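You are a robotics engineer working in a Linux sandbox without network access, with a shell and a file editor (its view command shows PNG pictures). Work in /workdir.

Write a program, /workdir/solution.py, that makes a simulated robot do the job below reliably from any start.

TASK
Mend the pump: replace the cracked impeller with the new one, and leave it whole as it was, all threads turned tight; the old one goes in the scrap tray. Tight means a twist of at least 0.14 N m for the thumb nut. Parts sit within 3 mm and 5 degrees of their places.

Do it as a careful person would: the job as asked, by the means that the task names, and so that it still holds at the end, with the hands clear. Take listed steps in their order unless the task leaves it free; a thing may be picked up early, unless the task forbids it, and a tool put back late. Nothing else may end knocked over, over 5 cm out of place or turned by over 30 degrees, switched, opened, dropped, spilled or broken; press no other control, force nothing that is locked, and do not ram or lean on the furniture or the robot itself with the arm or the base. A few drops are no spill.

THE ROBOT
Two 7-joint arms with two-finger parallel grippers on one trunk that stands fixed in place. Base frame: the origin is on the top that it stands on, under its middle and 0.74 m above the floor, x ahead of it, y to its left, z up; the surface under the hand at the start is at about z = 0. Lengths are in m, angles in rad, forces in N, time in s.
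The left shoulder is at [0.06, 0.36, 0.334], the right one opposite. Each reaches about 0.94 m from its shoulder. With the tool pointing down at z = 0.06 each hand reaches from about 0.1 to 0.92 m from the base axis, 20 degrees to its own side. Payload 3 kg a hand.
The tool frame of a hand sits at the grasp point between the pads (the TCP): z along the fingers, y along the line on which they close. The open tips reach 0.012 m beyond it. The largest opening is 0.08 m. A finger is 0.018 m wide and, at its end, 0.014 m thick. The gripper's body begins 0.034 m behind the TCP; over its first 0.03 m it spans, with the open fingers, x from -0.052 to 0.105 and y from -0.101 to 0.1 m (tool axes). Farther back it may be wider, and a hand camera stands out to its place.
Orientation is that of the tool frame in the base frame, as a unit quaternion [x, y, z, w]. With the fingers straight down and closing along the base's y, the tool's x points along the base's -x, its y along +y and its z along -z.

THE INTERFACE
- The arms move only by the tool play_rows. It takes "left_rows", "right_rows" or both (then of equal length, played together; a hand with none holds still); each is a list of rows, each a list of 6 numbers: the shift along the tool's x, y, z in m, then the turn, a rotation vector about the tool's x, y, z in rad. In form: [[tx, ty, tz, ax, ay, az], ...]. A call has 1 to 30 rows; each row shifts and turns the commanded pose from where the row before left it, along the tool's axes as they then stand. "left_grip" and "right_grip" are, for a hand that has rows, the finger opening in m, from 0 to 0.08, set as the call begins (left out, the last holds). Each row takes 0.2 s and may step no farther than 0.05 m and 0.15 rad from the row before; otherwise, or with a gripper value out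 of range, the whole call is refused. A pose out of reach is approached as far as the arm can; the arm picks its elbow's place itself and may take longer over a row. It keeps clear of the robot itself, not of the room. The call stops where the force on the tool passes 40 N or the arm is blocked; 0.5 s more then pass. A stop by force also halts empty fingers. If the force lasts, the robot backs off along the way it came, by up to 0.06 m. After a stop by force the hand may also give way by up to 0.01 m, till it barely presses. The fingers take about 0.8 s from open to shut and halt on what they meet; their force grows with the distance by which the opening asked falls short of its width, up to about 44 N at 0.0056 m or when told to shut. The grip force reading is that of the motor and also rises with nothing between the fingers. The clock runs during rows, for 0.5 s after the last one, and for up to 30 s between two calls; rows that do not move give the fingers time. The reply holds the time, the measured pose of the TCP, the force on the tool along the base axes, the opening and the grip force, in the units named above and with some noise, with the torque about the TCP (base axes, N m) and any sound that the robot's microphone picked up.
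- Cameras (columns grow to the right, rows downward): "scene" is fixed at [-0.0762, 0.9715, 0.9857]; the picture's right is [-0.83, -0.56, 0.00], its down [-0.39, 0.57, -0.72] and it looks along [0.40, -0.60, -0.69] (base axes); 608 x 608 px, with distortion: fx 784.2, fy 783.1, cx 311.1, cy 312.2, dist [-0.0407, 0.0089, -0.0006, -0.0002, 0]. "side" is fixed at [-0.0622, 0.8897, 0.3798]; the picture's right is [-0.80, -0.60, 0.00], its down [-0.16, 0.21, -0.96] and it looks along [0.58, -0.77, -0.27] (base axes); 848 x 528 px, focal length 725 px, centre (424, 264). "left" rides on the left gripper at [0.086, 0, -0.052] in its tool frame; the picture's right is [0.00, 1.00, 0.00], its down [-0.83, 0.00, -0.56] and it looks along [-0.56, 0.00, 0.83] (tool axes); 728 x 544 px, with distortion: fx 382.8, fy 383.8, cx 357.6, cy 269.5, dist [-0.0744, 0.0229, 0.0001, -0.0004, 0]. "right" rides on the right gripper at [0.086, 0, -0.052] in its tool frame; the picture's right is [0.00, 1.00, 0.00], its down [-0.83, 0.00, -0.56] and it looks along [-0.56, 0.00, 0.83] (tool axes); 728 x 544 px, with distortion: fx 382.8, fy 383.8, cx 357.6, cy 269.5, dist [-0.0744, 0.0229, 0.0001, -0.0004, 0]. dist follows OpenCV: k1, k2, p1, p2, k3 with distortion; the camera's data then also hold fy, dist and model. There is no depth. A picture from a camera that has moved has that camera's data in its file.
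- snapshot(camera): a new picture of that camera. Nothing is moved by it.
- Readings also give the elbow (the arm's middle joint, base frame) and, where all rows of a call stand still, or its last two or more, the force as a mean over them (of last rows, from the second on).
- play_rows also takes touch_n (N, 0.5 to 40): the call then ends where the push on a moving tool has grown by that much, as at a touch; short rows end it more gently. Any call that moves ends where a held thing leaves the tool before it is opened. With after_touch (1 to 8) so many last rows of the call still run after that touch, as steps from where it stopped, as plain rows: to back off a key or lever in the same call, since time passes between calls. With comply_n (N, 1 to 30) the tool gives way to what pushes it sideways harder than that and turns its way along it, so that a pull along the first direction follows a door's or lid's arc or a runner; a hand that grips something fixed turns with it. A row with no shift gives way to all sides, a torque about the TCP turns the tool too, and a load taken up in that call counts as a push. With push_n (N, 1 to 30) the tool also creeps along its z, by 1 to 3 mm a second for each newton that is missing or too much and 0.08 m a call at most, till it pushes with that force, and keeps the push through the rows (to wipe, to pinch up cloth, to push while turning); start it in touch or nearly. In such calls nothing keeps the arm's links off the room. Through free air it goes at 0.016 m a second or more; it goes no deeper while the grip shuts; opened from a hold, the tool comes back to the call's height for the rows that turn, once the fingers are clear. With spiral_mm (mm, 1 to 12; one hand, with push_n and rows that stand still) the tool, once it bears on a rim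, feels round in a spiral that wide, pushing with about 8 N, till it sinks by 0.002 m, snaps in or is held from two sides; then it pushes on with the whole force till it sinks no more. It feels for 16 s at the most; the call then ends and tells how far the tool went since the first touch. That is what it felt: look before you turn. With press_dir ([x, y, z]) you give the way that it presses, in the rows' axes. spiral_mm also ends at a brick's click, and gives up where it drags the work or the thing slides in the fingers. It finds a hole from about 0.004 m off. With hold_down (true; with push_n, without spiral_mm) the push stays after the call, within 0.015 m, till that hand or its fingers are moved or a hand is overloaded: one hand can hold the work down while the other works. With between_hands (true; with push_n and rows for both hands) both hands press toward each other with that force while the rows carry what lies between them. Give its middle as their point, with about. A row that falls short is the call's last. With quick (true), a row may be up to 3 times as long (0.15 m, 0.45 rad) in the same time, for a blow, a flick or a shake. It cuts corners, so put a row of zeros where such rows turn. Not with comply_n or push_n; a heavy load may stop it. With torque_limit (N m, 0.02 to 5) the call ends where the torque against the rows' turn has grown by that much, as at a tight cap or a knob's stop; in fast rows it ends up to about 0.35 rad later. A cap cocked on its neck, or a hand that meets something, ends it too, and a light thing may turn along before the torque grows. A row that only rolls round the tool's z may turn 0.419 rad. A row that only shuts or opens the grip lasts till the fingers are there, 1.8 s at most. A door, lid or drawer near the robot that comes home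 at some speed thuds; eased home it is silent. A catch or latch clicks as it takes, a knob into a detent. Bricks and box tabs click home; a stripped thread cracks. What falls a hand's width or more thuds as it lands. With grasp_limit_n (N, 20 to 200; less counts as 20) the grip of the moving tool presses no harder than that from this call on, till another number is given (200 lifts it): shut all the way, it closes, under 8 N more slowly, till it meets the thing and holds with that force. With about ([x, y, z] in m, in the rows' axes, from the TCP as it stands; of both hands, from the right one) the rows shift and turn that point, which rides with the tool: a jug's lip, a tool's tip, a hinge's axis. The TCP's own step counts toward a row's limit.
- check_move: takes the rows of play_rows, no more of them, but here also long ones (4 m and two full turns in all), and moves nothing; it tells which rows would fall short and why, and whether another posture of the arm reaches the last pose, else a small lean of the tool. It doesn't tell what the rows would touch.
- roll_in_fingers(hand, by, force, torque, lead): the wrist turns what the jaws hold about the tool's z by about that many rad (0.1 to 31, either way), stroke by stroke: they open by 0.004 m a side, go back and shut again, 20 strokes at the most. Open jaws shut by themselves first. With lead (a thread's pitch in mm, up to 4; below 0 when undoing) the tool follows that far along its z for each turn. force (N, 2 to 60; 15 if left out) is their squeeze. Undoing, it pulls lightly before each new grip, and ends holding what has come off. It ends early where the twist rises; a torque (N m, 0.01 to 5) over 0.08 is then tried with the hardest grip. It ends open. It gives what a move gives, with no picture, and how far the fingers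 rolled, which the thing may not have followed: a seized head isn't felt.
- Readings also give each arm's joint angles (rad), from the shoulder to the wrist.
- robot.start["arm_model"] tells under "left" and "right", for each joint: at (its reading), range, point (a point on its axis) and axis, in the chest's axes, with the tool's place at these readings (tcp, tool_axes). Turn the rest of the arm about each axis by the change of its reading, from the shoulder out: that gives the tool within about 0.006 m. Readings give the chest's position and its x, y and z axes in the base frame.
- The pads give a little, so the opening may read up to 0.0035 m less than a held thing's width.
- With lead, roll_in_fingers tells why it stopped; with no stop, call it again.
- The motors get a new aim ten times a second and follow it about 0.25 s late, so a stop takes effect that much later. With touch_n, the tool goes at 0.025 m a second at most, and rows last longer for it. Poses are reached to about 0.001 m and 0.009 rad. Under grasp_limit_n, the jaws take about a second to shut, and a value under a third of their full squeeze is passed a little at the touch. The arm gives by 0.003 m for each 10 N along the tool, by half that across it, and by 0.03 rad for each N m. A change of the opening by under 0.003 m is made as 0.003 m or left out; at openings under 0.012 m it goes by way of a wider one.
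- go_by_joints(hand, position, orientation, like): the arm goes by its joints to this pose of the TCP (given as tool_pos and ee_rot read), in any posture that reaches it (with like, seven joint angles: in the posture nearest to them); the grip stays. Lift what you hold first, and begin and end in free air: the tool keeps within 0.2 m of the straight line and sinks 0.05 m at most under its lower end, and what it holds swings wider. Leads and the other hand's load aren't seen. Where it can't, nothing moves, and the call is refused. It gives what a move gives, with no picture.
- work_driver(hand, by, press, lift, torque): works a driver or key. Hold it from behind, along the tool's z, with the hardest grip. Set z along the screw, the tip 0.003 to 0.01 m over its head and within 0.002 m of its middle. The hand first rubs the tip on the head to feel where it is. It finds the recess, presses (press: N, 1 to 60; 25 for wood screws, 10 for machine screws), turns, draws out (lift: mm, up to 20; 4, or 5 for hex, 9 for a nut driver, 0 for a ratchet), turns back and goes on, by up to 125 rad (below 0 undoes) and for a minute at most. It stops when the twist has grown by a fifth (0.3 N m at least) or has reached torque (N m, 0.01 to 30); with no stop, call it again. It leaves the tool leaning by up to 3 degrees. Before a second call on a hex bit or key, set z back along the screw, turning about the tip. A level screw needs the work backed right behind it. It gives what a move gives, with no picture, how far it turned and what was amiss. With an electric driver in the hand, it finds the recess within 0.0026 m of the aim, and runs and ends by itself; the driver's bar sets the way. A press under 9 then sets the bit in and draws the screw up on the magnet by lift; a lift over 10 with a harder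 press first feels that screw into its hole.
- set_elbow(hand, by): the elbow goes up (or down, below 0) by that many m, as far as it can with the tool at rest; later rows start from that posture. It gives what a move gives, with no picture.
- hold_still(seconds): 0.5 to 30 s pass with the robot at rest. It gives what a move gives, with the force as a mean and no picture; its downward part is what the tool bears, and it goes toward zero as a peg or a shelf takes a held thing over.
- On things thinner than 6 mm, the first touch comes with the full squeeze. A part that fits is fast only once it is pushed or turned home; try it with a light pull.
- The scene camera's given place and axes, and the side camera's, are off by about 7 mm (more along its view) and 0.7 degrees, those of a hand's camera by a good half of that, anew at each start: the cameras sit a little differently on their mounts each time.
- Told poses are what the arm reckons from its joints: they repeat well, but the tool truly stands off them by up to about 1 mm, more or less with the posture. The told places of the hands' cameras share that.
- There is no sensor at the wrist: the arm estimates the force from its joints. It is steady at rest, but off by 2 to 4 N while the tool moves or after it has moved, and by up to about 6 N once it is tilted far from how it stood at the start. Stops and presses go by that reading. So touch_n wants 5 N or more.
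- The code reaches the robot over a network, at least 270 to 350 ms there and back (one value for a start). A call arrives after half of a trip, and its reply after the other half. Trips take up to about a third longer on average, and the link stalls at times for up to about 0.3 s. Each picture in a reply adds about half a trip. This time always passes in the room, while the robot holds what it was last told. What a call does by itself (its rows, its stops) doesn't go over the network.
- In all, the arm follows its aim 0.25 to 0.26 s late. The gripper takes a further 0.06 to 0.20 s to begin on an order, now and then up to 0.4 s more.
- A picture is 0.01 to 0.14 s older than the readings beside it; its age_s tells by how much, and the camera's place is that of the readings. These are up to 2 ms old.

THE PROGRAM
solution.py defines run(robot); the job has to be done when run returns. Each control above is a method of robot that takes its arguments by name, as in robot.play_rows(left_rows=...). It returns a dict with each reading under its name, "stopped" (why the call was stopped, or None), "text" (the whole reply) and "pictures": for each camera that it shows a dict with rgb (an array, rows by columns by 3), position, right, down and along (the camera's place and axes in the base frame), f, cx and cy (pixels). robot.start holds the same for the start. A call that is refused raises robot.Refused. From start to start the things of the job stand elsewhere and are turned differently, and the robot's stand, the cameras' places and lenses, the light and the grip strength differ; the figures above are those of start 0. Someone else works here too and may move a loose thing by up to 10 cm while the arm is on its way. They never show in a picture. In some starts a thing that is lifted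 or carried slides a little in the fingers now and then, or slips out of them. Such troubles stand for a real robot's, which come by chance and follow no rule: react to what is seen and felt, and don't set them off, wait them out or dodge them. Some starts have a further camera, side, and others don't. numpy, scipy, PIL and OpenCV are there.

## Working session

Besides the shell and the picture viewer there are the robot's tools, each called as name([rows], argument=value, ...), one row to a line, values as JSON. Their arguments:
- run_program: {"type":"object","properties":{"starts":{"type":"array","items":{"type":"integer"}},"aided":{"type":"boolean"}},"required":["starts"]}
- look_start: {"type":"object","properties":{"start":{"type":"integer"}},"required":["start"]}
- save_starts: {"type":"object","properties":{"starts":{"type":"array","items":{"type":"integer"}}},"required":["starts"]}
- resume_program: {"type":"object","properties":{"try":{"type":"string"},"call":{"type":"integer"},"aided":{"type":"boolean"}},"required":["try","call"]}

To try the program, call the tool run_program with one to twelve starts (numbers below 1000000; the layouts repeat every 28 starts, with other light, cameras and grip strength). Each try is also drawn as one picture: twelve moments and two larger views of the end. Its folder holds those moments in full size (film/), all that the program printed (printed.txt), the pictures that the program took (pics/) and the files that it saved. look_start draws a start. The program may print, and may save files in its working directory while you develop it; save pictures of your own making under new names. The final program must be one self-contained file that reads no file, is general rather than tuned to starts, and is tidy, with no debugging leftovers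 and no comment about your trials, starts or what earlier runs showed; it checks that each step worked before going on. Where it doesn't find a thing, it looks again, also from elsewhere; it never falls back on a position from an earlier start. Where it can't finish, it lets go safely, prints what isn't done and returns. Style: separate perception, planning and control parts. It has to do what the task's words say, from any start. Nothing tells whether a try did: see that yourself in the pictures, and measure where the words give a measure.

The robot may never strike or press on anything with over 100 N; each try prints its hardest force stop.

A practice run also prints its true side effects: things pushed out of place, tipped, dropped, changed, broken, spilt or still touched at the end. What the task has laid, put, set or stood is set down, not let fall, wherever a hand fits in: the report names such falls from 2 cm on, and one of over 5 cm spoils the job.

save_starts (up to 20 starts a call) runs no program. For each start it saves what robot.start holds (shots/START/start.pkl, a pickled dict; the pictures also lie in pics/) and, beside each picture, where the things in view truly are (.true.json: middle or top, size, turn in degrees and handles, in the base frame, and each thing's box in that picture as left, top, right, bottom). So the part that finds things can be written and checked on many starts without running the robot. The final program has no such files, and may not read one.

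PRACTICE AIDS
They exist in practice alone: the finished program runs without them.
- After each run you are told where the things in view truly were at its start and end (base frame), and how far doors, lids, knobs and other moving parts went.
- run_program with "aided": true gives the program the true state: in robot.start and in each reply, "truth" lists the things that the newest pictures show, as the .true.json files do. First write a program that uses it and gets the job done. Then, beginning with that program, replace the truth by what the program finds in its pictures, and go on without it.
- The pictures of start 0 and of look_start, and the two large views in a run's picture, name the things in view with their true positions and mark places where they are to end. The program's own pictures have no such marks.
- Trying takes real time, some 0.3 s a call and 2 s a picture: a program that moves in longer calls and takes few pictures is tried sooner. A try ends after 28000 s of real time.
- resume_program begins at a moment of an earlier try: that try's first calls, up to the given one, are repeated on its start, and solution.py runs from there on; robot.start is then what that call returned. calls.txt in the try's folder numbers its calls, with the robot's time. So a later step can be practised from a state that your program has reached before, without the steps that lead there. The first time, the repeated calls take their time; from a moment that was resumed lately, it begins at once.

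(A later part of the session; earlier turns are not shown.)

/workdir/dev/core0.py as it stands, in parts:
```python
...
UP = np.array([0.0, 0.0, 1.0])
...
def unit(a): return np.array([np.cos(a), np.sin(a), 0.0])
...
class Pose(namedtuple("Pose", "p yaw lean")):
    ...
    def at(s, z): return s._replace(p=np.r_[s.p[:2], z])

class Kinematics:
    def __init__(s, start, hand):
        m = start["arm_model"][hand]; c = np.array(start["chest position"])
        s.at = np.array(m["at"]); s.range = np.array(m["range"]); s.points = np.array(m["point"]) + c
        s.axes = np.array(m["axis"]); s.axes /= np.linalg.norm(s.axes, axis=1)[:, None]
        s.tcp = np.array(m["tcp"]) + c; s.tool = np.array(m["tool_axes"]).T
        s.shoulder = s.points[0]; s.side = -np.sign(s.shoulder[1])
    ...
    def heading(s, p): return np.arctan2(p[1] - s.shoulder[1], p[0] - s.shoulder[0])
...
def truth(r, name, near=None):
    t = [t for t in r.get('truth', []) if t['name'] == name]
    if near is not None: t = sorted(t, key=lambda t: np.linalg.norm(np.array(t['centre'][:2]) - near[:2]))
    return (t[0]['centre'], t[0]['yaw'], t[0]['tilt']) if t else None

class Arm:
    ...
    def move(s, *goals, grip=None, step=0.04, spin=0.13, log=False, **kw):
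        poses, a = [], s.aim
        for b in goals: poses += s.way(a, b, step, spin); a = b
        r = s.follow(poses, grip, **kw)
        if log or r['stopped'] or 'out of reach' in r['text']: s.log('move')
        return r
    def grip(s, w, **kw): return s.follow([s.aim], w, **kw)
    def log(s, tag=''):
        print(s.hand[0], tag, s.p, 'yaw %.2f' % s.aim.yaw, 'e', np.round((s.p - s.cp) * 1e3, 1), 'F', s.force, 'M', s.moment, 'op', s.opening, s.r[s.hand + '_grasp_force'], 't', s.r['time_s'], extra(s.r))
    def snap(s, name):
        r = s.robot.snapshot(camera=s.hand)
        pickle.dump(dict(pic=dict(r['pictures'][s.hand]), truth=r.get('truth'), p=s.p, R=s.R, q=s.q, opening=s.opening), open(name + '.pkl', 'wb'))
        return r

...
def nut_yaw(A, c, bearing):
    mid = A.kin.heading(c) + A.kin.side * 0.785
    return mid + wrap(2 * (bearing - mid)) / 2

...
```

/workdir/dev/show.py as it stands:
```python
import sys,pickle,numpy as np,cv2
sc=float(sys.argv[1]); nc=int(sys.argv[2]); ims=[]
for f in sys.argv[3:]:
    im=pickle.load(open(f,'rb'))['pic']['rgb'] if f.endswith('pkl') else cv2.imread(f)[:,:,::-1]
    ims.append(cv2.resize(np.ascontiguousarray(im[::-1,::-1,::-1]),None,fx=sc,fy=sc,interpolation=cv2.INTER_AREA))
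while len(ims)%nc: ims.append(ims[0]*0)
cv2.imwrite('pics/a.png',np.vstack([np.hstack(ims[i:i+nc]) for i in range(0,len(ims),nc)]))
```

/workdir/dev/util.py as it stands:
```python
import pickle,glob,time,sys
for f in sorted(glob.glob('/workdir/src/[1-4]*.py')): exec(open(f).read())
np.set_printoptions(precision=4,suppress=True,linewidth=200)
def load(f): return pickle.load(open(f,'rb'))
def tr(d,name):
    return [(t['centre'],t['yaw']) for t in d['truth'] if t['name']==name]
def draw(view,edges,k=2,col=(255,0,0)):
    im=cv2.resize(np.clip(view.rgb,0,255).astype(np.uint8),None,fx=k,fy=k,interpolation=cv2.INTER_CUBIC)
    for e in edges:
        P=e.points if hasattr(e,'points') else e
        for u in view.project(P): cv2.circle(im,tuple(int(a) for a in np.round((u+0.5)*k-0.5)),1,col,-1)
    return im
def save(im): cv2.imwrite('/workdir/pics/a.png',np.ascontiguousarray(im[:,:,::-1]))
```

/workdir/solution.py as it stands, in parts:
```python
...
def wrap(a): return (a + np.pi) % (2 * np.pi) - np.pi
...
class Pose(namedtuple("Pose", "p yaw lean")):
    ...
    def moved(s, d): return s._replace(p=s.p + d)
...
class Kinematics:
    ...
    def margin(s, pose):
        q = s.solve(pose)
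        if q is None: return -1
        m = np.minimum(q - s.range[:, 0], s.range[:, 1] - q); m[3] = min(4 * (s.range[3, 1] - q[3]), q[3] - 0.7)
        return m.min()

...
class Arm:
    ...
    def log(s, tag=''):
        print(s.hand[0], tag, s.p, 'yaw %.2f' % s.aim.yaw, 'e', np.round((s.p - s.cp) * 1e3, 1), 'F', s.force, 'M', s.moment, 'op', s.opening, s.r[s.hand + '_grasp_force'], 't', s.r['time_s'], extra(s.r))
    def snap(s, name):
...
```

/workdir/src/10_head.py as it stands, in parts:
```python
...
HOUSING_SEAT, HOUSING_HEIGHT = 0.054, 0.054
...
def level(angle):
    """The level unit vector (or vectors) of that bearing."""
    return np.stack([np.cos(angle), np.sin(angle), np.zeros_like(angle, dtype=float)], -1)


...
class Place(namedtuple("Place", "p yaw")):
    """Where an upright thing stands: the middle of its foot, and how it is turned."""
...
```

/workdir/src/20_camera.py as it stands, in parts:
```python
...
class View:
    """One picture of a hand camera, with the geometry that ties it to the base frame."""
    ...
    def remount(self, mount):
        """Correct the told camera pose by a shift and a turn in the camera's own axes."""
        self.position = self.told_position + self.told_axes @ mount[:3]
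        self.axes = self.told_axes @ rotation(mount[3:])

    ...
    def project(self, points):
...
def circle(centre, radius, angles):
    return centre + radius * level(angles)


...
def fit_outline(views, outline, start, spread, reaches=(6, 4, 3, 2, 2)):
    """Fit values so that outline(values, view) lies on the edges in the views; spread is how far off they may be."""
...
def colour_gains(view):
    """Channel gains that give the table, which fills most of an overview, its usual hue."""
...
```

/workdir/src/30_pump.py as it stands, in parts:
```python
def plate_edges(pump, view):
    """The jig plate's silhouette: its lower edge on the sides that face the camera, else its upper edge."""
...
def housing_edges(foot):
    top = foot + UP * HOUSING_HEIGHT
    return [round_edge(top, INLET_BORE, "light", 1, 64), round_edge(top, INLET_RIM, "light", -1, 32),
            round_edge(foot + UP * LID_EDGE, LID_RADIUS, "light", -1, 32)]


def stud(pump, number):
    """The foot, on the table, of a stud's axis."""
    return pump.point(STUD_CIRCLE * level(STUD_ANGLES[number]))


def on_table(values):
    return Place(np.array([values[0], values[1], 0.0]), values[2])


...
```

View /workdir/pics/a.png

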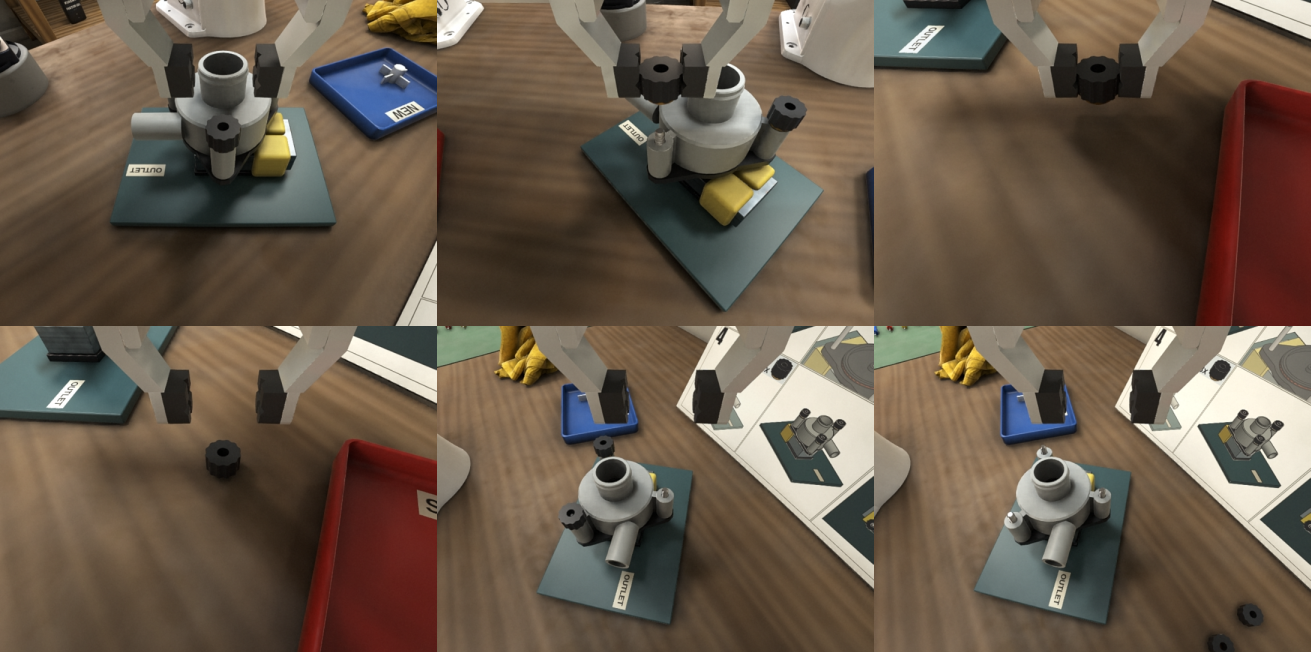

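```bash
cd /workdir; cat > dev/x2.py <<'E'

def run(robot):
    st = pickle.load(open('/workdir/shots/0/start.pkl', 'rb')) if False else START
    L, R = Arm(robot, 'left', st), Arm(robot, 'right', st)
    r = R.snap('first'); c, yaw, _ = truth(r, 'pump jig'); c = np.r_[c[:2], 0]; yaw = np.radians(yaw)
    y0 = nut_yaw(R, c, yaw + np.pi / 2)
    R.move(Pose(c + UP * 0.14, y0, 0), grip=0.046); R.snap('h_above')
    R.move(Pose(c + UP * 0.101, y0, 0), step=0.01, log=True); R.grip(0.0); R.log('grip')
    for z in (0.103, 0.106, 0.11, 0.12, 0.135, 0.15):
        R.move(R.aim.at(z), step=0.003, log=True); print(truth(R.r, 'pump housing'), truth(R.r, 'pump jig'))
    R.move(R.aim.at(0.17)); R.snap('h_held')
    park = np.array([0.2, -0.07, 0])
    R.move(Pose(park + UP * 0.17, y0, 0), Pose(park + UP * 0.06, y0, 0)); R.snap('h_over_table'); print(truth(R.r, 'pump housing'))
    R.move(R.aim.at(0.04), step=0.004, touch_n=5, log=True); R.grip(0.046); R.move(R.aim.at(0.09), step=0.02); R.snap('h_parked'); print(truth(R.r, 'pump housing'))
    R.move(R.aim.at(0.16))
    h = R.kin.heading(c)
    for k, (dy, lean, z, off) in enumerate([(0, 0.5, 0.17, 0.04), (0, 0, 0.115, 0.0), (0.9, 0.0, 0.12, 0.03), (2.0, 0, 0.115, 0.0)]):
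        R.move(Pose(c + off * unit(h + dy) + UP * z, h + dy, lean), grip=0.03); r = R.snap(f'bare{k}')
    print([t for t in r['truth'] if 'crack' in t['name'] or 'ring' in t['name']], [t['name'] for t in r['truth']])
E
cat > dev/mk.sh <<'E'
#!/bin/bash
# usage: mk.sh script start
cd /workdir
python - "$2" > /tmp/start_snip.py <<'P'
import pickle,sys
s=pickle.load(open(f'shots/{sys.argv[1]}/start.pkl','rb'))
print('START =',repr({'arm_model':s['arm_model'],'chest position':s['chest position']}))
P
cat dev/core0.py /tmp/start_snip.py $1 > solution.py
E
chmod +x dev/mk.sh; dev/mk.sh dev/x2.py 0; grep -c array solution.py; grep START solution.py | cut -c1-300
```

```text
14
START = {'arm_model': {'left': {'at': [-0.21991, -0.11746, 0.00471, 2.40122, 0.00349, 0.85957, -0.21485], 'range': [[-2.86234, 2.86234], [-1.72788, 1.72788], [-2.86234, 2.86234], [0.10472, 3.03687], [-2.86234, 2.86234], [-0.57596, 3.12414], [-3.64774, 2.07694]], 'point': [[0.06, 0.36, 0.0], [0.06, 0
    st = pickle.load(open('/workdir/shots/0/start.pkl', 'rb')) if False else START
```

resume_program(try="011_start0", call=246, aided=true)

```text
start 0: the program ran to its end; ended at 580 s after 28 calls; force stops 0; side effects: none; picture: runs/012_start0/film.png
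truly, at the start (base frame, m): pump jig middle [0.284, 0.13, 0.047], turned -134.0 degrees; pump housing middle [0.285, 0.118, 0.081], turned -134.0 degrees; new impeller middle [0.351, 0.391, 0.015], turned -109.0 degrees; thumb nut middle [0.317, 0.098, 0.091], turned -134.0 degrees; thumb nut middle [0.295, 0.175, 0.091], turned -134.0 degrees; thumb nut middle [0.24, 0.118, 0.091], turned -134.0 degrees; scrap top [0.343, -0.191, 0.004], turned -61.0 degrees; pump leaflet middle [0.565, 0.075, 0.133], turned -90.0 degrees; spares tray middle [0.349, 0.355, 0.01], turned -109.0 degrees; yellow t-shirt middle [0.325, 0.614, 0.035], its own corners (two of the hem, then the upper outer ends) [[0.33, 0.694, 0.002], [0.348, 0.618, 0.001], [0.227, 0.597, 0.001], [0.398, 0.674, 0.003]], the middle of its top edge [0.272, 0.522, 0.002], 17% lying open; scrap tray middle [0.343, -0.191, 0.01], turned -61.0 degrees
truly, at the end (base frame, m): pump jig middle [0.284, 0.13, 0.047], turned -135.0 degrees; pump housing middle [0.201, -0.082, 0.027], turned -135.0 degrees; new impeller middle [0.351, 0.391, 0.015], turned -109.0 degrees; thumb nut middle [0.299, -0.06, 0.007], turned 153.0 degrees; thumb nut middle [0.346, -0.06, 0.007], turned -144.0 degrees; thumb nut middle [0.39, -0.058, 0.007], turned 105.0 degrees; cracked impeller middle [0.284, 0.13, 0.068], turned -135.0 degrees; scrap top [0.343, -0.191, 0.004], turned -61.0 degrees; spares tray middle [0.349, 0.355, 0.01], turned -109.0 degrees; pump leaflet middle [0.565, 0.075, 0.133], turned -90.0 degrees; yellow t-shirt middle [0.325, 0.614, 0.035], its own corners (two of the hem, then the upper outer ends) [[0.33, 0.694, 0.002], [0.348, 0.618, 0.001], [0.227, 0.597, 0.001], [0.398, 0.674, 0.003]], the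 middle of its top edge [0.272, 0.522, 0.002], 17% lying open; scrap tray middle [0.343, -0.191, 0.01], turned -61.0 degrees
r move [0.284  0.1296 0.1003] yaw 2.36 e [ 0.  -0.4 -0.7] F [-0.4 -0.5 -0.9] M [ 0.08 -0.01  0.06] op 0.0462 0.0 t 545.8 
r grip [0.2841 0.1295 0.1004] yaw 2.36 e [ 0.1 -0.5 -0.6] F [-0.3 -0.5 -1. ] M [ 0.11 -0.02  0.04] op 0.0314 44.3 t 547.5 
r move [0.2843 0.1294 0.1023] yaw 2.36 e [ 0.3 -0.6 -0.7] F [ 0.5 -0.8 -2.8] M [ 0.08  0.04 -0.04] op 0.0314 43.8 t 548.5 
([0.285, 0.117, 0.083], -135.0, 0) ([0.284, 0.13, 0.047], -135.0, 0)
r move [0.2841 0.1294 0.1056] yaw 2.36 e [ 0.1 -0.6 -0.4] F [ 0.3 -0.8 -2.5] M [ 0.06  0.02 -0.19] op 0.0314 44.1 t 549.8 
([0.285, 0.118, 0.086], -134.0, 0) ([0.284, 0.13, 0.047], -135.0, 0)
r move [0.2841 0.1295 0.1099] yaw 2.36 e [ 0.1 -0.5 -0.1] F [ 1.2 -0.9 -3.1] M [ 0.08  0.12 -0.15] op 0.0314 44.2 t 551.0 
([0.285, 0.118, 0.09], -135.0, 0) ([0.284, 0.13, 0.047], -135.0, 0)
r move [0.2838 0.13   0.1198] yaw 2.36 e [-0.2  0.  -0.2] F [ 0.5  1.3 -3.5] M [-0.08  0.04 -0.08] op 0.0314 44.2 t 552.6 
([0.285, 0.118, 0.1], -134.0, 0) ([0.284, 0.13, 0.047], -135.0, 0)
r move [0.2839 0.1299 0.1347] yaw 2.36 e [-0.1 -0.1 -0.3] F [ 0.1  0.6 -4.9] M [-0.02 -0.12  0.05] op 0.0314 44.0 t 554.6 
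([0.285, 0.118, 0.115], -134.0, 0) ([0.284, 0.13, 0.047], -135.0, 0)
r move [0.2838 0.1297 0.1493] yaw 2.36 e [-0.2 -0.3 -0.7] F [ 0.1  0.3 -2.7] M [-0.04 -0.13 -0.04] op 0.0314 44.3 t 556.5 
([0.285, 0.118, 0.13], -135.0, 0) ([0.284, 0.13, 0.047], -135.0, 0)
([0.201, -0.082, 0.04], -135.0, 0)
r move [ 0.2001 -0.0693  0.0465] yaw 2.35 e [0. 0. 0.] F [ 1.1  0.5 -0.4] M [0.   0.1  0.07] op 0.0314 44.3 t 563.7 stopped in row 5 (right hand): the force on the tool changed by as much as was asked; the commanded pose now lies on the row's line, as far along as the tool got
([0.201, -0.082, 0.027], -135.0, 0)
[{'name': 'cracked impeller', 'centre': [0.284, 0.13, 0.068], 'size': [0.044, 0.044, 0.021], 'yaw': -135.0, 'tilt': 0, 'foot_top_z': [0.057, 0.078]}] ['pump jig', 'pump housing', 'new impeller', 'thumb nut', 'thumb nut', 'thumb nut', 'cracked impeller', 'scrap', 'spares tray', 'pump leaflet', 'yellow t-shirt', 'scrap tray']
```

```bash
cd /workdir; python dev/show.py 0.6 3 runs/012_start0/h_{above,held,over_table,parked}.pkl runs/012_start0/bare{0,2}.pkl; cp pics/a.png pics/b.png; python dev/show.py 1 2 runs/012_start0/bare{1,3}.pkl
```

```text
(no output)
```

View /workdir/pics/b.png

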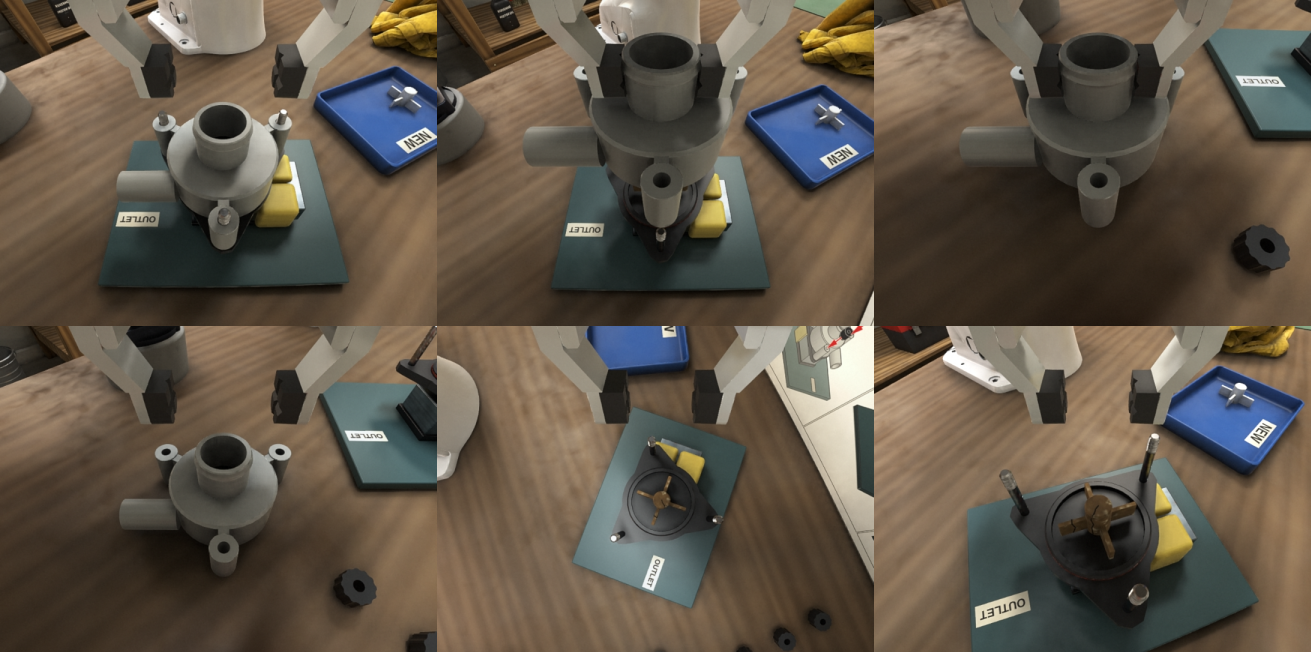

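View /workdir/pics/a.png

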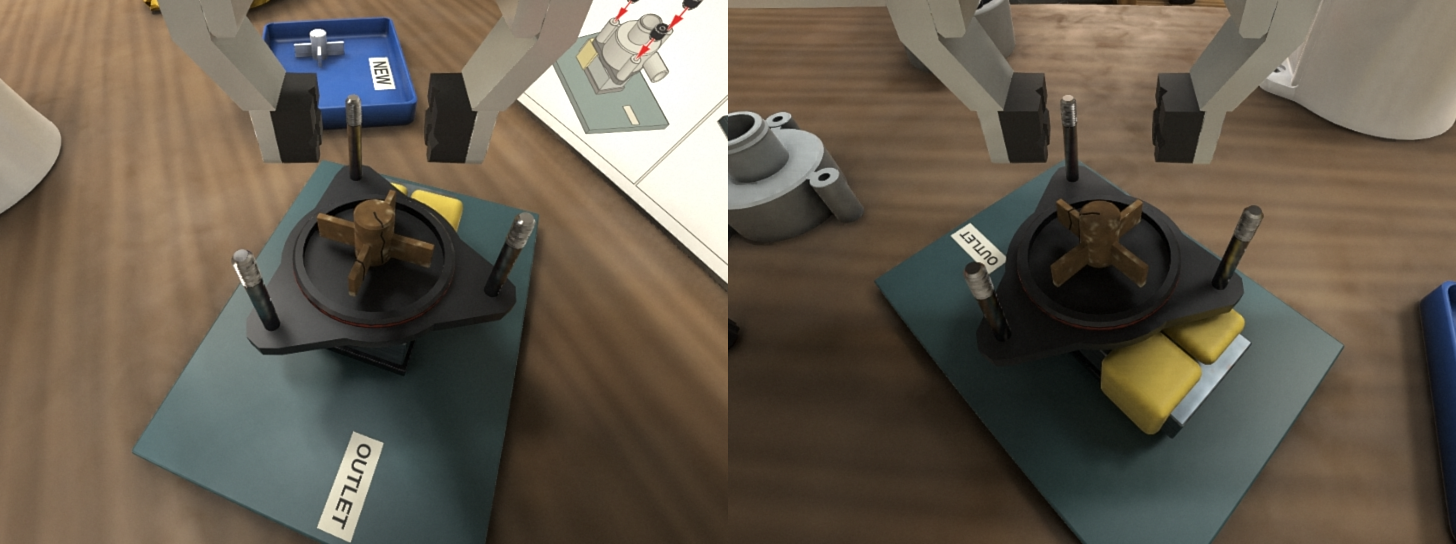

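```bash
cd /workdir; sed -i 's/^PLATE_SIZE, PLATE_TOP = .*/PLATE_SIZE, PLATE_TOP = np.array([0.1904, 0.1403]), 0.0087/; s/^INLET_BORE, INLET_RIM, LID_RADIUS, LID_EDGE = .*/INLET_BORE, INLET_RIM, LID_RADIUS, LID_EDGE = 0.0128, 0.0158, 0.0335, 0.0305/' src/10_head.py
cat > dev/m3.py <<'E'
exec(open('/workdir/dev/util.py').read())
ds=[load(f'runs/011_start0/{n}.pkl') for n in ['first','nut0_above']]
g=colour_gains(View(ds[0]['pic']))
d2=[load(f'runs/012_start0/{n}.pkl') for n in ['first','h_above','bare0','bare1','bare2','bare3']]
d3=[load(f'runs/011_start0/{n}.pkl') for n in ['nut1_above','nut2_above','after0','after1']]
views=[View(d['pic'],gains=g) for d in d2]
pump=Place(np.array([0.284,0.13,0]),np.radians(-134.6))
def outline(v,view,whole):
    view.remount(v[3:]); p=on_table(v); e=plate_edges(p,view)
    if whole and view in views[:2]: e+=housing_edges(p.p+UP*HOUSING_SEAT)
    return e
spread = np.r_[0.01, 0.01, 0.05, np.full(3, 0.004), np.full(3, 0.008)]
f=fit_outline(views,lambda v,w:outline(v,w,False),np.r_[pump.p[:2],pump.yaw,np.zeros(6)],spread,(24,16,8,4))
f=fit_outline(views,lambda v,w:outline(v,w,True),f.values,spread,(8,5,3,2,2))
print(f, np.degrees(f.values[2]))
pickle.dump((f.values,g),open('dev/cal0R.pkl','wb'))
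pump=on_table(f.values)
ims=[]
for v in (views[3],views[5]):
    v.remount(f.values[3:])
    A=np.linspace(0,2*np.pi,40)
    E=[circle(pump.p+UP*0.078,0.007,A),circle(pump.p+UP*0.060,0.030,np.linspace(0,2*np.pi,100))]
    for k in range(4):
        u=level(np.array(pump.yaw+k*np.pi/2))
        E.append(pump.p+UP*0.069+np.linspace(0.007,0.022,8)[:,None]*u)
        E.append(pump.p+0.022*u+np.linspace(0.057,0.069,7)[:,None]*UP)
    for n in range(3): E.append(circle(stud(pump,n)+UP*0.093,0.0025,A[::4])); E.append(circle(stud(pump,n)+UP*0.054,0.003,A[::4]))
    v.rgb=255*(v.rgb/255)**0.6
    im=draw(v,E,k=3,col=(0,255,0))[3*170:3*470,3*170:3*510]
    ims.append(im[::-1,::-1])
save(np.hstack(ims))
E
python dev/m3.py
```

```text
Fit(values=array([ 0.2838,  0.1292, -2.3532,  0.0007,  0.0003, -0.0065, -0.0008,  0.0007,  0.0011]), support=np.float64(0.7632211538461539)) -134.8310974905702
```

View /workdir/pics/a.png

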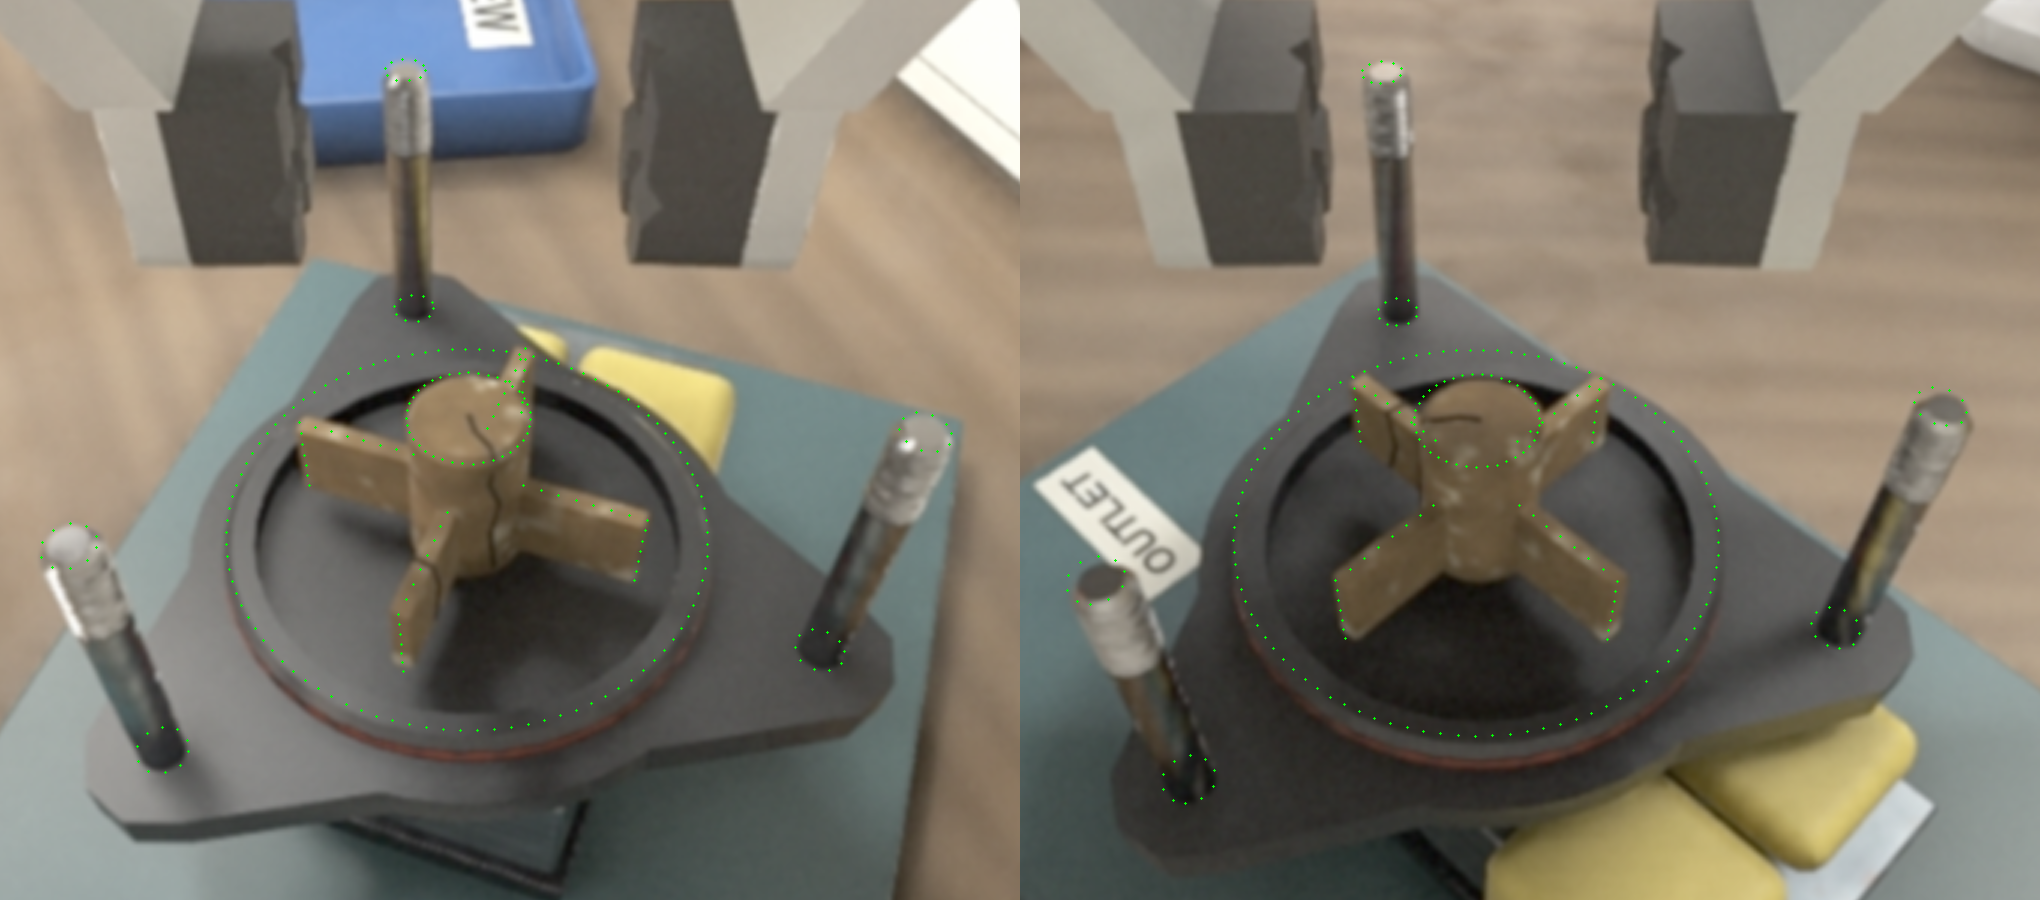

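```bash
cd /workdir; cat > dev/x3.py <<'E'

def run(robot):
    L, R = Arm(robot, 'left', START), Arm(robot, 'right', START)
    c = np.array([0.2838, 0.1292, 0]); yaw = np.radians(-134.8)
    y0 = yaw + np.pi + np.pi / 2
    R.move(Pose(c + UP * 0.11, y0, 0), grip=0.026)
    R.move(Pose(c + UP * 0.0825, y0, 0), step=0.006, log=True); R.snap('o_low'); R.grip(0.0); R.log('grip')
    for z in (0.084, 0.086, 0.088, 0.09, 0.093, 0.096, 0.1, 0.11):
        R.move(R.aim.at(z), step=0.001, log=True); print(truth(R.r, 'cracked impeller'), truth(R.r, 'pump jig'))
    R.move(R.aim.at(0.13)); R.snap('o_held')
    park = np.array([0.36, -0.18, 0]); h = R.kin.heading(park)
    R.move(Pose(park + UP * 0.14, h, 0), Pose(park + UP * 0.045, h, 0)); R.snap('o_over_tray'); print(truth(R.r, 'cracked impeller'))
    R.move(R.aim.at(0.02), step=0.004, touch_n=5, log=True); R.grip(0.026); R.move(R.aim.at(0.09), step=0.02); R.snap('o_parked'); print(truth(R.r, 'cracked impeller'))
    R.move(R.aim.at(0.16))
    h = R.kin.heading(c)
    for k, (dy, lean, z, off) in enumerate([(0, 0, 0.11, 0.0), (1.6, 0, 0.11, 0.0)]):
        R.move(Pose(c + off * unit(h + dy) + UP * z, h + dy, lean), grip=0.03); r = R.snap(f'shaft{k}')
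E
dev/mk.sh dev/x3.py 0; tail -2 runs/012_start0/calls.txt
```

```text
273 579.3 s play_rows
274 579.7 s snapshot
```

resume_program(try="012_start0", call=273, aided=true)

```text
start 0: the program ran to its end; ended at 620 s after 25 calls; force stops 0; side effects: none; picture: runs/013_start0/film.png
truly, at the start (base frame, m): pump jig middle [0.284, 0.13, 0.047], turned -134.0 degrees; pump housing middle [0.285, 0.118, 0.081], turned -134.0 degrees; new impeller middle [0.351, 0.391, 0.015], turned -109.0 degrees; thumb nut middle [0.317, 0.098, 0.091], turned -134.0 degrees; thumb nut middle [0.295, 0.175, 0.091], turned -134.0 degrees; thumb nut middle [0.24, 0.118, 0.091], turned -134.0 degrees; scrap top [0.343, -0.191, 0.004], turned -61.0 degrees; pump leaflet middle [0.565, 0.075, 0.133], turned -90.0 degrees; spares tray middle [0.349, 0.355, 0.01], turned -109.0 degrees; yellow t-shirt middle [0.325, 0.614, 0.035], its own corners (two of the hem, then the upper outer ends) [[0.33, 0.694, 0.002], [0.348, 0.618, 0.001], [0.227, 0.597, 0.001], [0.398, 0.674, 0.003]], the middle of its top edge [0.272, 0.522, 0.002], 17% lying open; scrap tray middle [0.343, -0.191, 0.01], turned -61.0 degrees
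truly, at the end (base frame, m): pump jig middle [0.284, 0.13, 0.047], turned -135.0 degrees; pump housing middle [0.201, -0.082, 0.027], turned -135.0 degrees; new impeller middle [0.351, 0.391, 0.015], turned -109.0 degrees; thumb nut middle [0.299, -0.06, 0.007], turned 153.0 degrees; scrap top [0.343, -0.191, 0.004], turned -61.0 degrees; spares tray middle [0.349, 0.355, 0.01], turned -109.0 degrees; pump leaflet middle [0.565, 0.075, 0.133], turned -90.0 degrees; yellow t-shirt middle [0.325, 0.614, 0.035], its own corners (two of the hem, then the upper outer ends) [[0.33, 0.694, 0.002], [0.348, 0.618, 0.001], [0.227, 0.597, 0.001], [0.398, 0.674, 0.003]], the middle of its top edge [0.272, 0.522, 0.002], 17% lying open; scrap tray middle [0.343, -0.191, 0.01], turned -61.0 degrees
r move [0.2847 0.1291 0.0832] yaw 2.36 e [ 0.9 -0.1  0.7] F [-1.3  0.7  1.1] M [-0.03 -0.13  0.02] op 0.0255 0.1 t 583.4 
r grip [0.2849 0.1289 0.0828] yaw 2.36 e [ 1.1 -0.3  0.3] F [-0.3  0.9  0.7] M [-0.03 -0.07  0.03] op 0.0126 44.1 t 585.1 
r move [0.2849 0.1289 0.0828] yaw 2.36 e [ 1.1 -0.3 -1.2] F [-0.1  2.3 -5.3] M [ 0.   -0.07  0.01] op 0.0126 44.3 t 586.3 
([0.284, 0.13, 0.068], -135.0, 0) ([0.284, 0.13, 0.047], -135.0, 0)
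r move [0.2849 0.129  0.0865] yaw 2.36 e [ 1.1 -0.2  0.5] F [-0.2 -1.8 -0.3] M [ 0.11 -0.01 -0.14] op 0.0126 44.5 t 587.5 heard: pop
([0.284, 0.13, 0.071], -135.0, 0) ([0.284, 0.13, 0.047], -135.0, 0)
r move [0.2848 0.1292 0.089 ] yaw 2.36 e [1. 0. 1.] F [-0.8 -0.2 -0.9] M [ 0.14 -0.08 -0.11] op 0.0126 44.7 t 589.0 
([0.284, 0.13, 0.074], -135.0, 0) ([0.284, 0.13, 0.047], -135.0, 0)
r move [0.2848 0.1291 0.0907] yaw 2.36 e [ 1.  -0.1  0.7] F [-0.8 -1.3 -1.4] M [ 0.24 -0.09 -0.07] op 0.0126 44.0 t 590.4 
([0.284, 0.13, 0.076], -135.0, 0) ([0.284, 0.13, 0.047], -135.0, 0)
r move [0.2847 0.1291 0.0935] yaw 2.36 e [ 0.9 -0.1  0.5] F [-0.2 -1.5 -1.9] M [ 0.22  0.05 -0.06] op 0.0126 43.9 t 592.0 
([0.284, 0.131, 0.079], -135.0, 0) ([0.284, 0.13, 0.047], -135.0, 0)
r move [0.2846 0.1294 0.0972] yaw 2.36 e [0.8 0.2 1.2] F [-0.3 -1.3 -2.8] M [ 0.07  0.03 -0.14] op 0.0126 44.3 t 593.6 
([0.284, 0.131, 0.082], -135.0, 0) ([0.284, 0.13, 0.047], -135.0, 0)
r move [0.2849 0.1291 0.1013] yaw 2.36 e [ 1.1 -0.1  1.3] F [ 0.2  0.2 -2.7] M [ 0.04  0.03 -0.07] op 0.0126 43.8 t 595.5 
([0.284, 0.13, 0.086], -135.0, 0) ([0.284, 0.13, 0.047], -135.0, 0)
r move [0.285  0.1286 0.111 ] yaw 2.36 e [ 1.2 -0.6  1. ] F [ 0.7 -0.5 -1.5] M [0.05 0.09 0.  ] op 0.0126 44.3 t 598.3 
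([0.284, 0.13, 0.096], -135.0, 0) ([0.284, 0.13, 0.047], -135.0, 0)
([0.36, -0.18, 0.029], 121.0, 0)
r move [ 0.3596 -0.1809  0.0322] yaw 0.54 e [0. 0. 0.] F [ 0.8 -0.2 -0.6] M [0.04 0.02 0.11] op 0.0126 43.7 t 607.4 stopped in row 6 (right hand): the force on the tool changed by as much as was asked; the commanded pose now lies on the row's line, as far along as the tool got
([0.361, -0.18, 0.015], 121.0, 0)
```

```bash
cd /workdir; python dev/show.py 0.8 2 runs/013_start0/o_{held,parked}.pkl runs/013_start0/shaft{0,1}.pkl; tail -2 runs/013_start0/calls.txt
```

```text
297 619.3 s play_rows
298 619.6 s snapshot
```

View /workdir/pics/a.png

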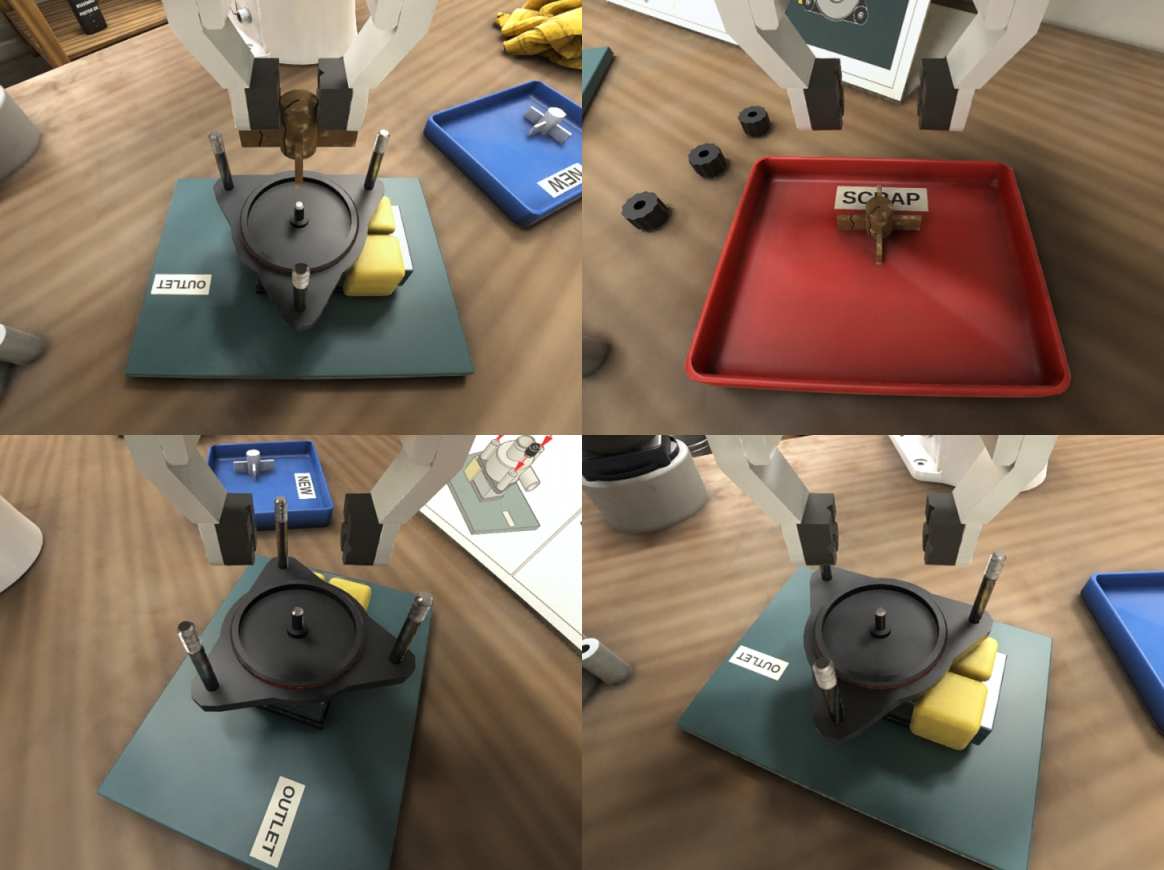

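```bash
cd /workdir; cat > dev/m4.py <<'E'
exec(open('/workdir/dev/util.py').read())
vals,g=load('dev/cal0R.pkl'); pump=on_table(vals)
ims=[]
for n in ('shaft0','shaft1'):
    v=View(load(f'runs/013_start0/{n}.pkl')['pic'],vals[3:],g)
    A=np.linspace(0,2*np.pi,20)
    E=[circle(pump.p+UP*0.067,0.0025,A),circle(pump.p+UP*0.057,0.005,A),circle(pump.p+UP*0.059,0.0265,np.linspace(0,2*np.pi,100)),circle(pump.p+UP*0.059,0.030,np.linspace(0,2*np.pi,100))]
    v.rgb=255*(v.rgb/255)**0.6
    u=v.project(pump.p+UP*0.06).astype(int)
    im=draw(v,E,k=5,col=(0,255,0))[5*(u[1]-80):5*(u[1]+80),5*(u[0]-95):5*(u[0]+95)]
    ims.append(im[::-1,::-1])
save(np.hstack(ims))
E
python dev/m4.py
```

```text
(no output)
```

View /workdir/pics/a.png

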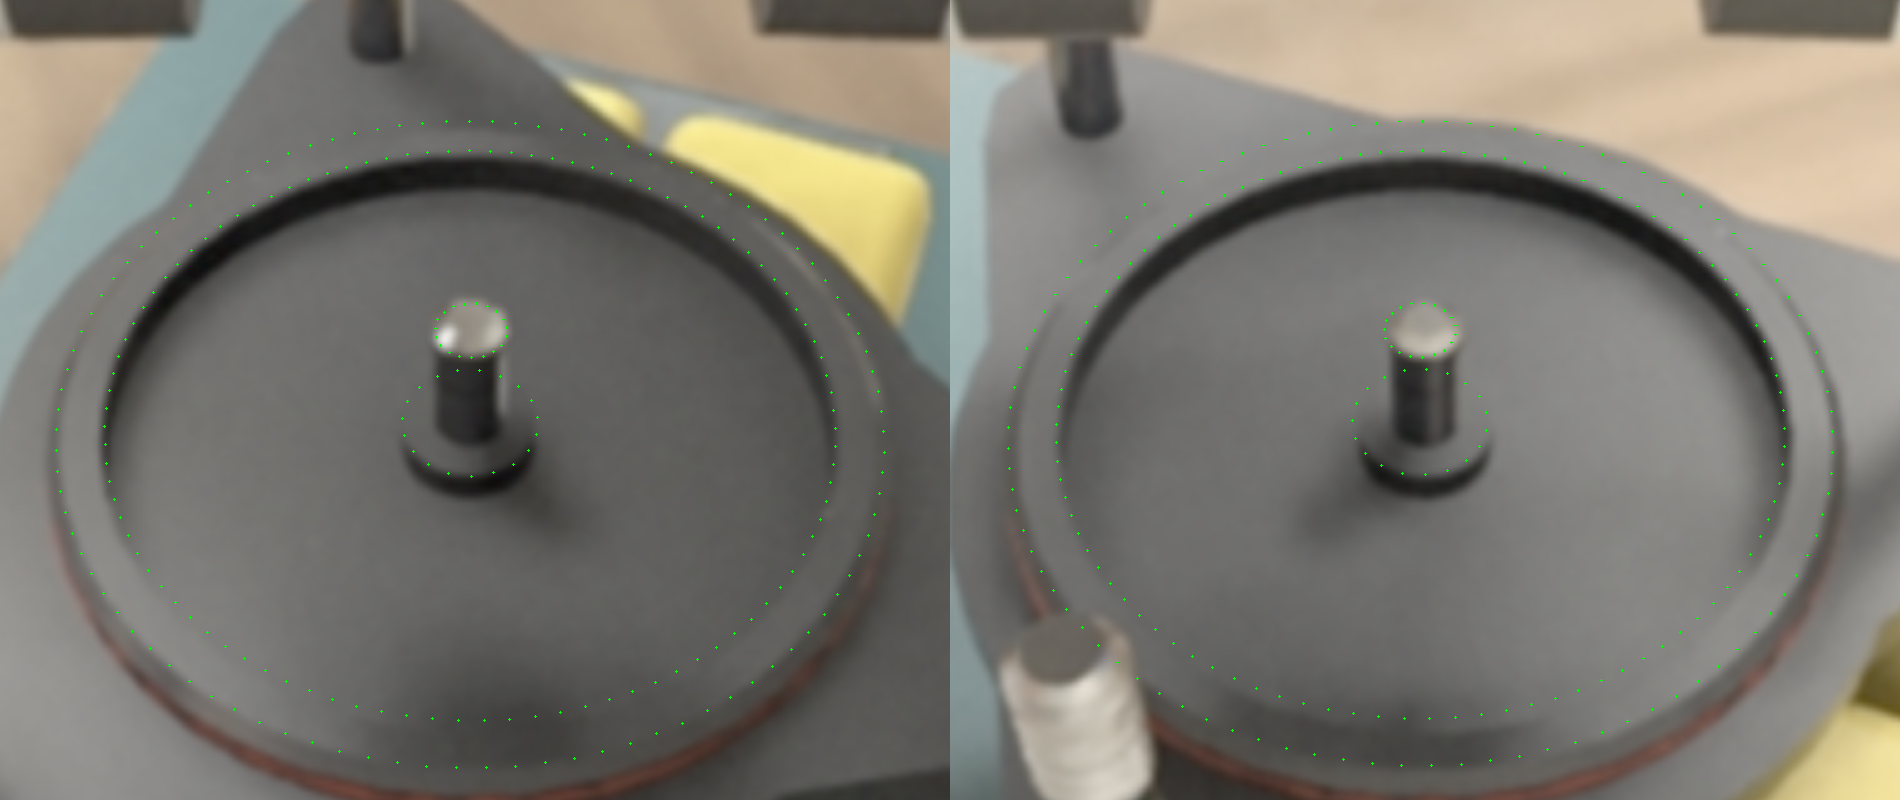

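```bash
cd /workdir; cat > dev/x4.py <<'E'

def run(robot):
    L, R = Arm(robot, 'left', START), Arm(robot, 'right', START)
    R.move(R.aim.at(0.2), Pose(np.array([0.44, -0.22, 0.25]), 0.3, 0.0))
    c = np.array([0.351, 0.391, 0]); h = L.kin.heading(c); lean = 0.35
    L.move(Pose(c + 0.03 * unit(h) + UP * 0.12, h, 0.5), grip=0.026); t = truth(L.snap('n_far'), 'new impeller')
    yaw = h + wrap(4 * (np.radians(t[1]) - h)) / 4
    g = Pose(c + UP * 0.0305 + unit(yaw) * 0.009 * np.sin(lean), yaw, lean); print('margin', L.kin.margin(g))
    L.move(g.at(0.055)); L.snap('n_near'); L.move(g, step=0.006, log=True); L.grip(0.0); L.log('grip'); print(truth(L.r, 'new impeller'))
    L.move(g.at(0.06), step=0.01); L.snap('n_held'); t = truth(L.r, 'new impeller'); print(t, L.p)
    off = L.R.T @ (np.array(t[0]) - L.p); print('off', off)
    p = np.array([0.2838, 0.1292, 0]); h = L.kin.heading(p)
    base = Pose(p, h, lean); base = base._replace(p=p + UP * 0.0675 - base.axes @ off)
    L.move(L.aim.at(0.14), base.at(0.14), base.moved(UP * 0.025)); L.snap('n_over')
    for k, e in enumerate([(0, 0), (0.0015, 0), (-0.0015, 0), (0, 0.0015), (0, 0.003)]):
        b = base.moved(np.r_[e, 0])
        L.move(b.moved(UP * 0.014)); print('ERR', e, truth(L.r, 'new impeller'))
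        L.move(b.moved(UP * -0.006), step=0.002, touch_n=6, log=True); print(truth(L.r, 'new impeller'), truth(L.r, 'pump jig'))
        for j in range(3):
            L.move(L.aim.moved(UP * -0.002), step=0.001, log=True); print(truth(L.r, 'new impeller'))
            if L.force[2] > 18: break
        if k == 0: L.snap('n_seated')
        L.move(b.moved(UP * 0.014), step=0.002, log=True)
E
dev/mk.sh dev/x4.py 0; sed -i "s/'t', s.r\['time_s'\], extra(s.r))/extra(s.r)[:40])/; s/'M', s.moment, //" solution.py
```

```text
(no output)
```

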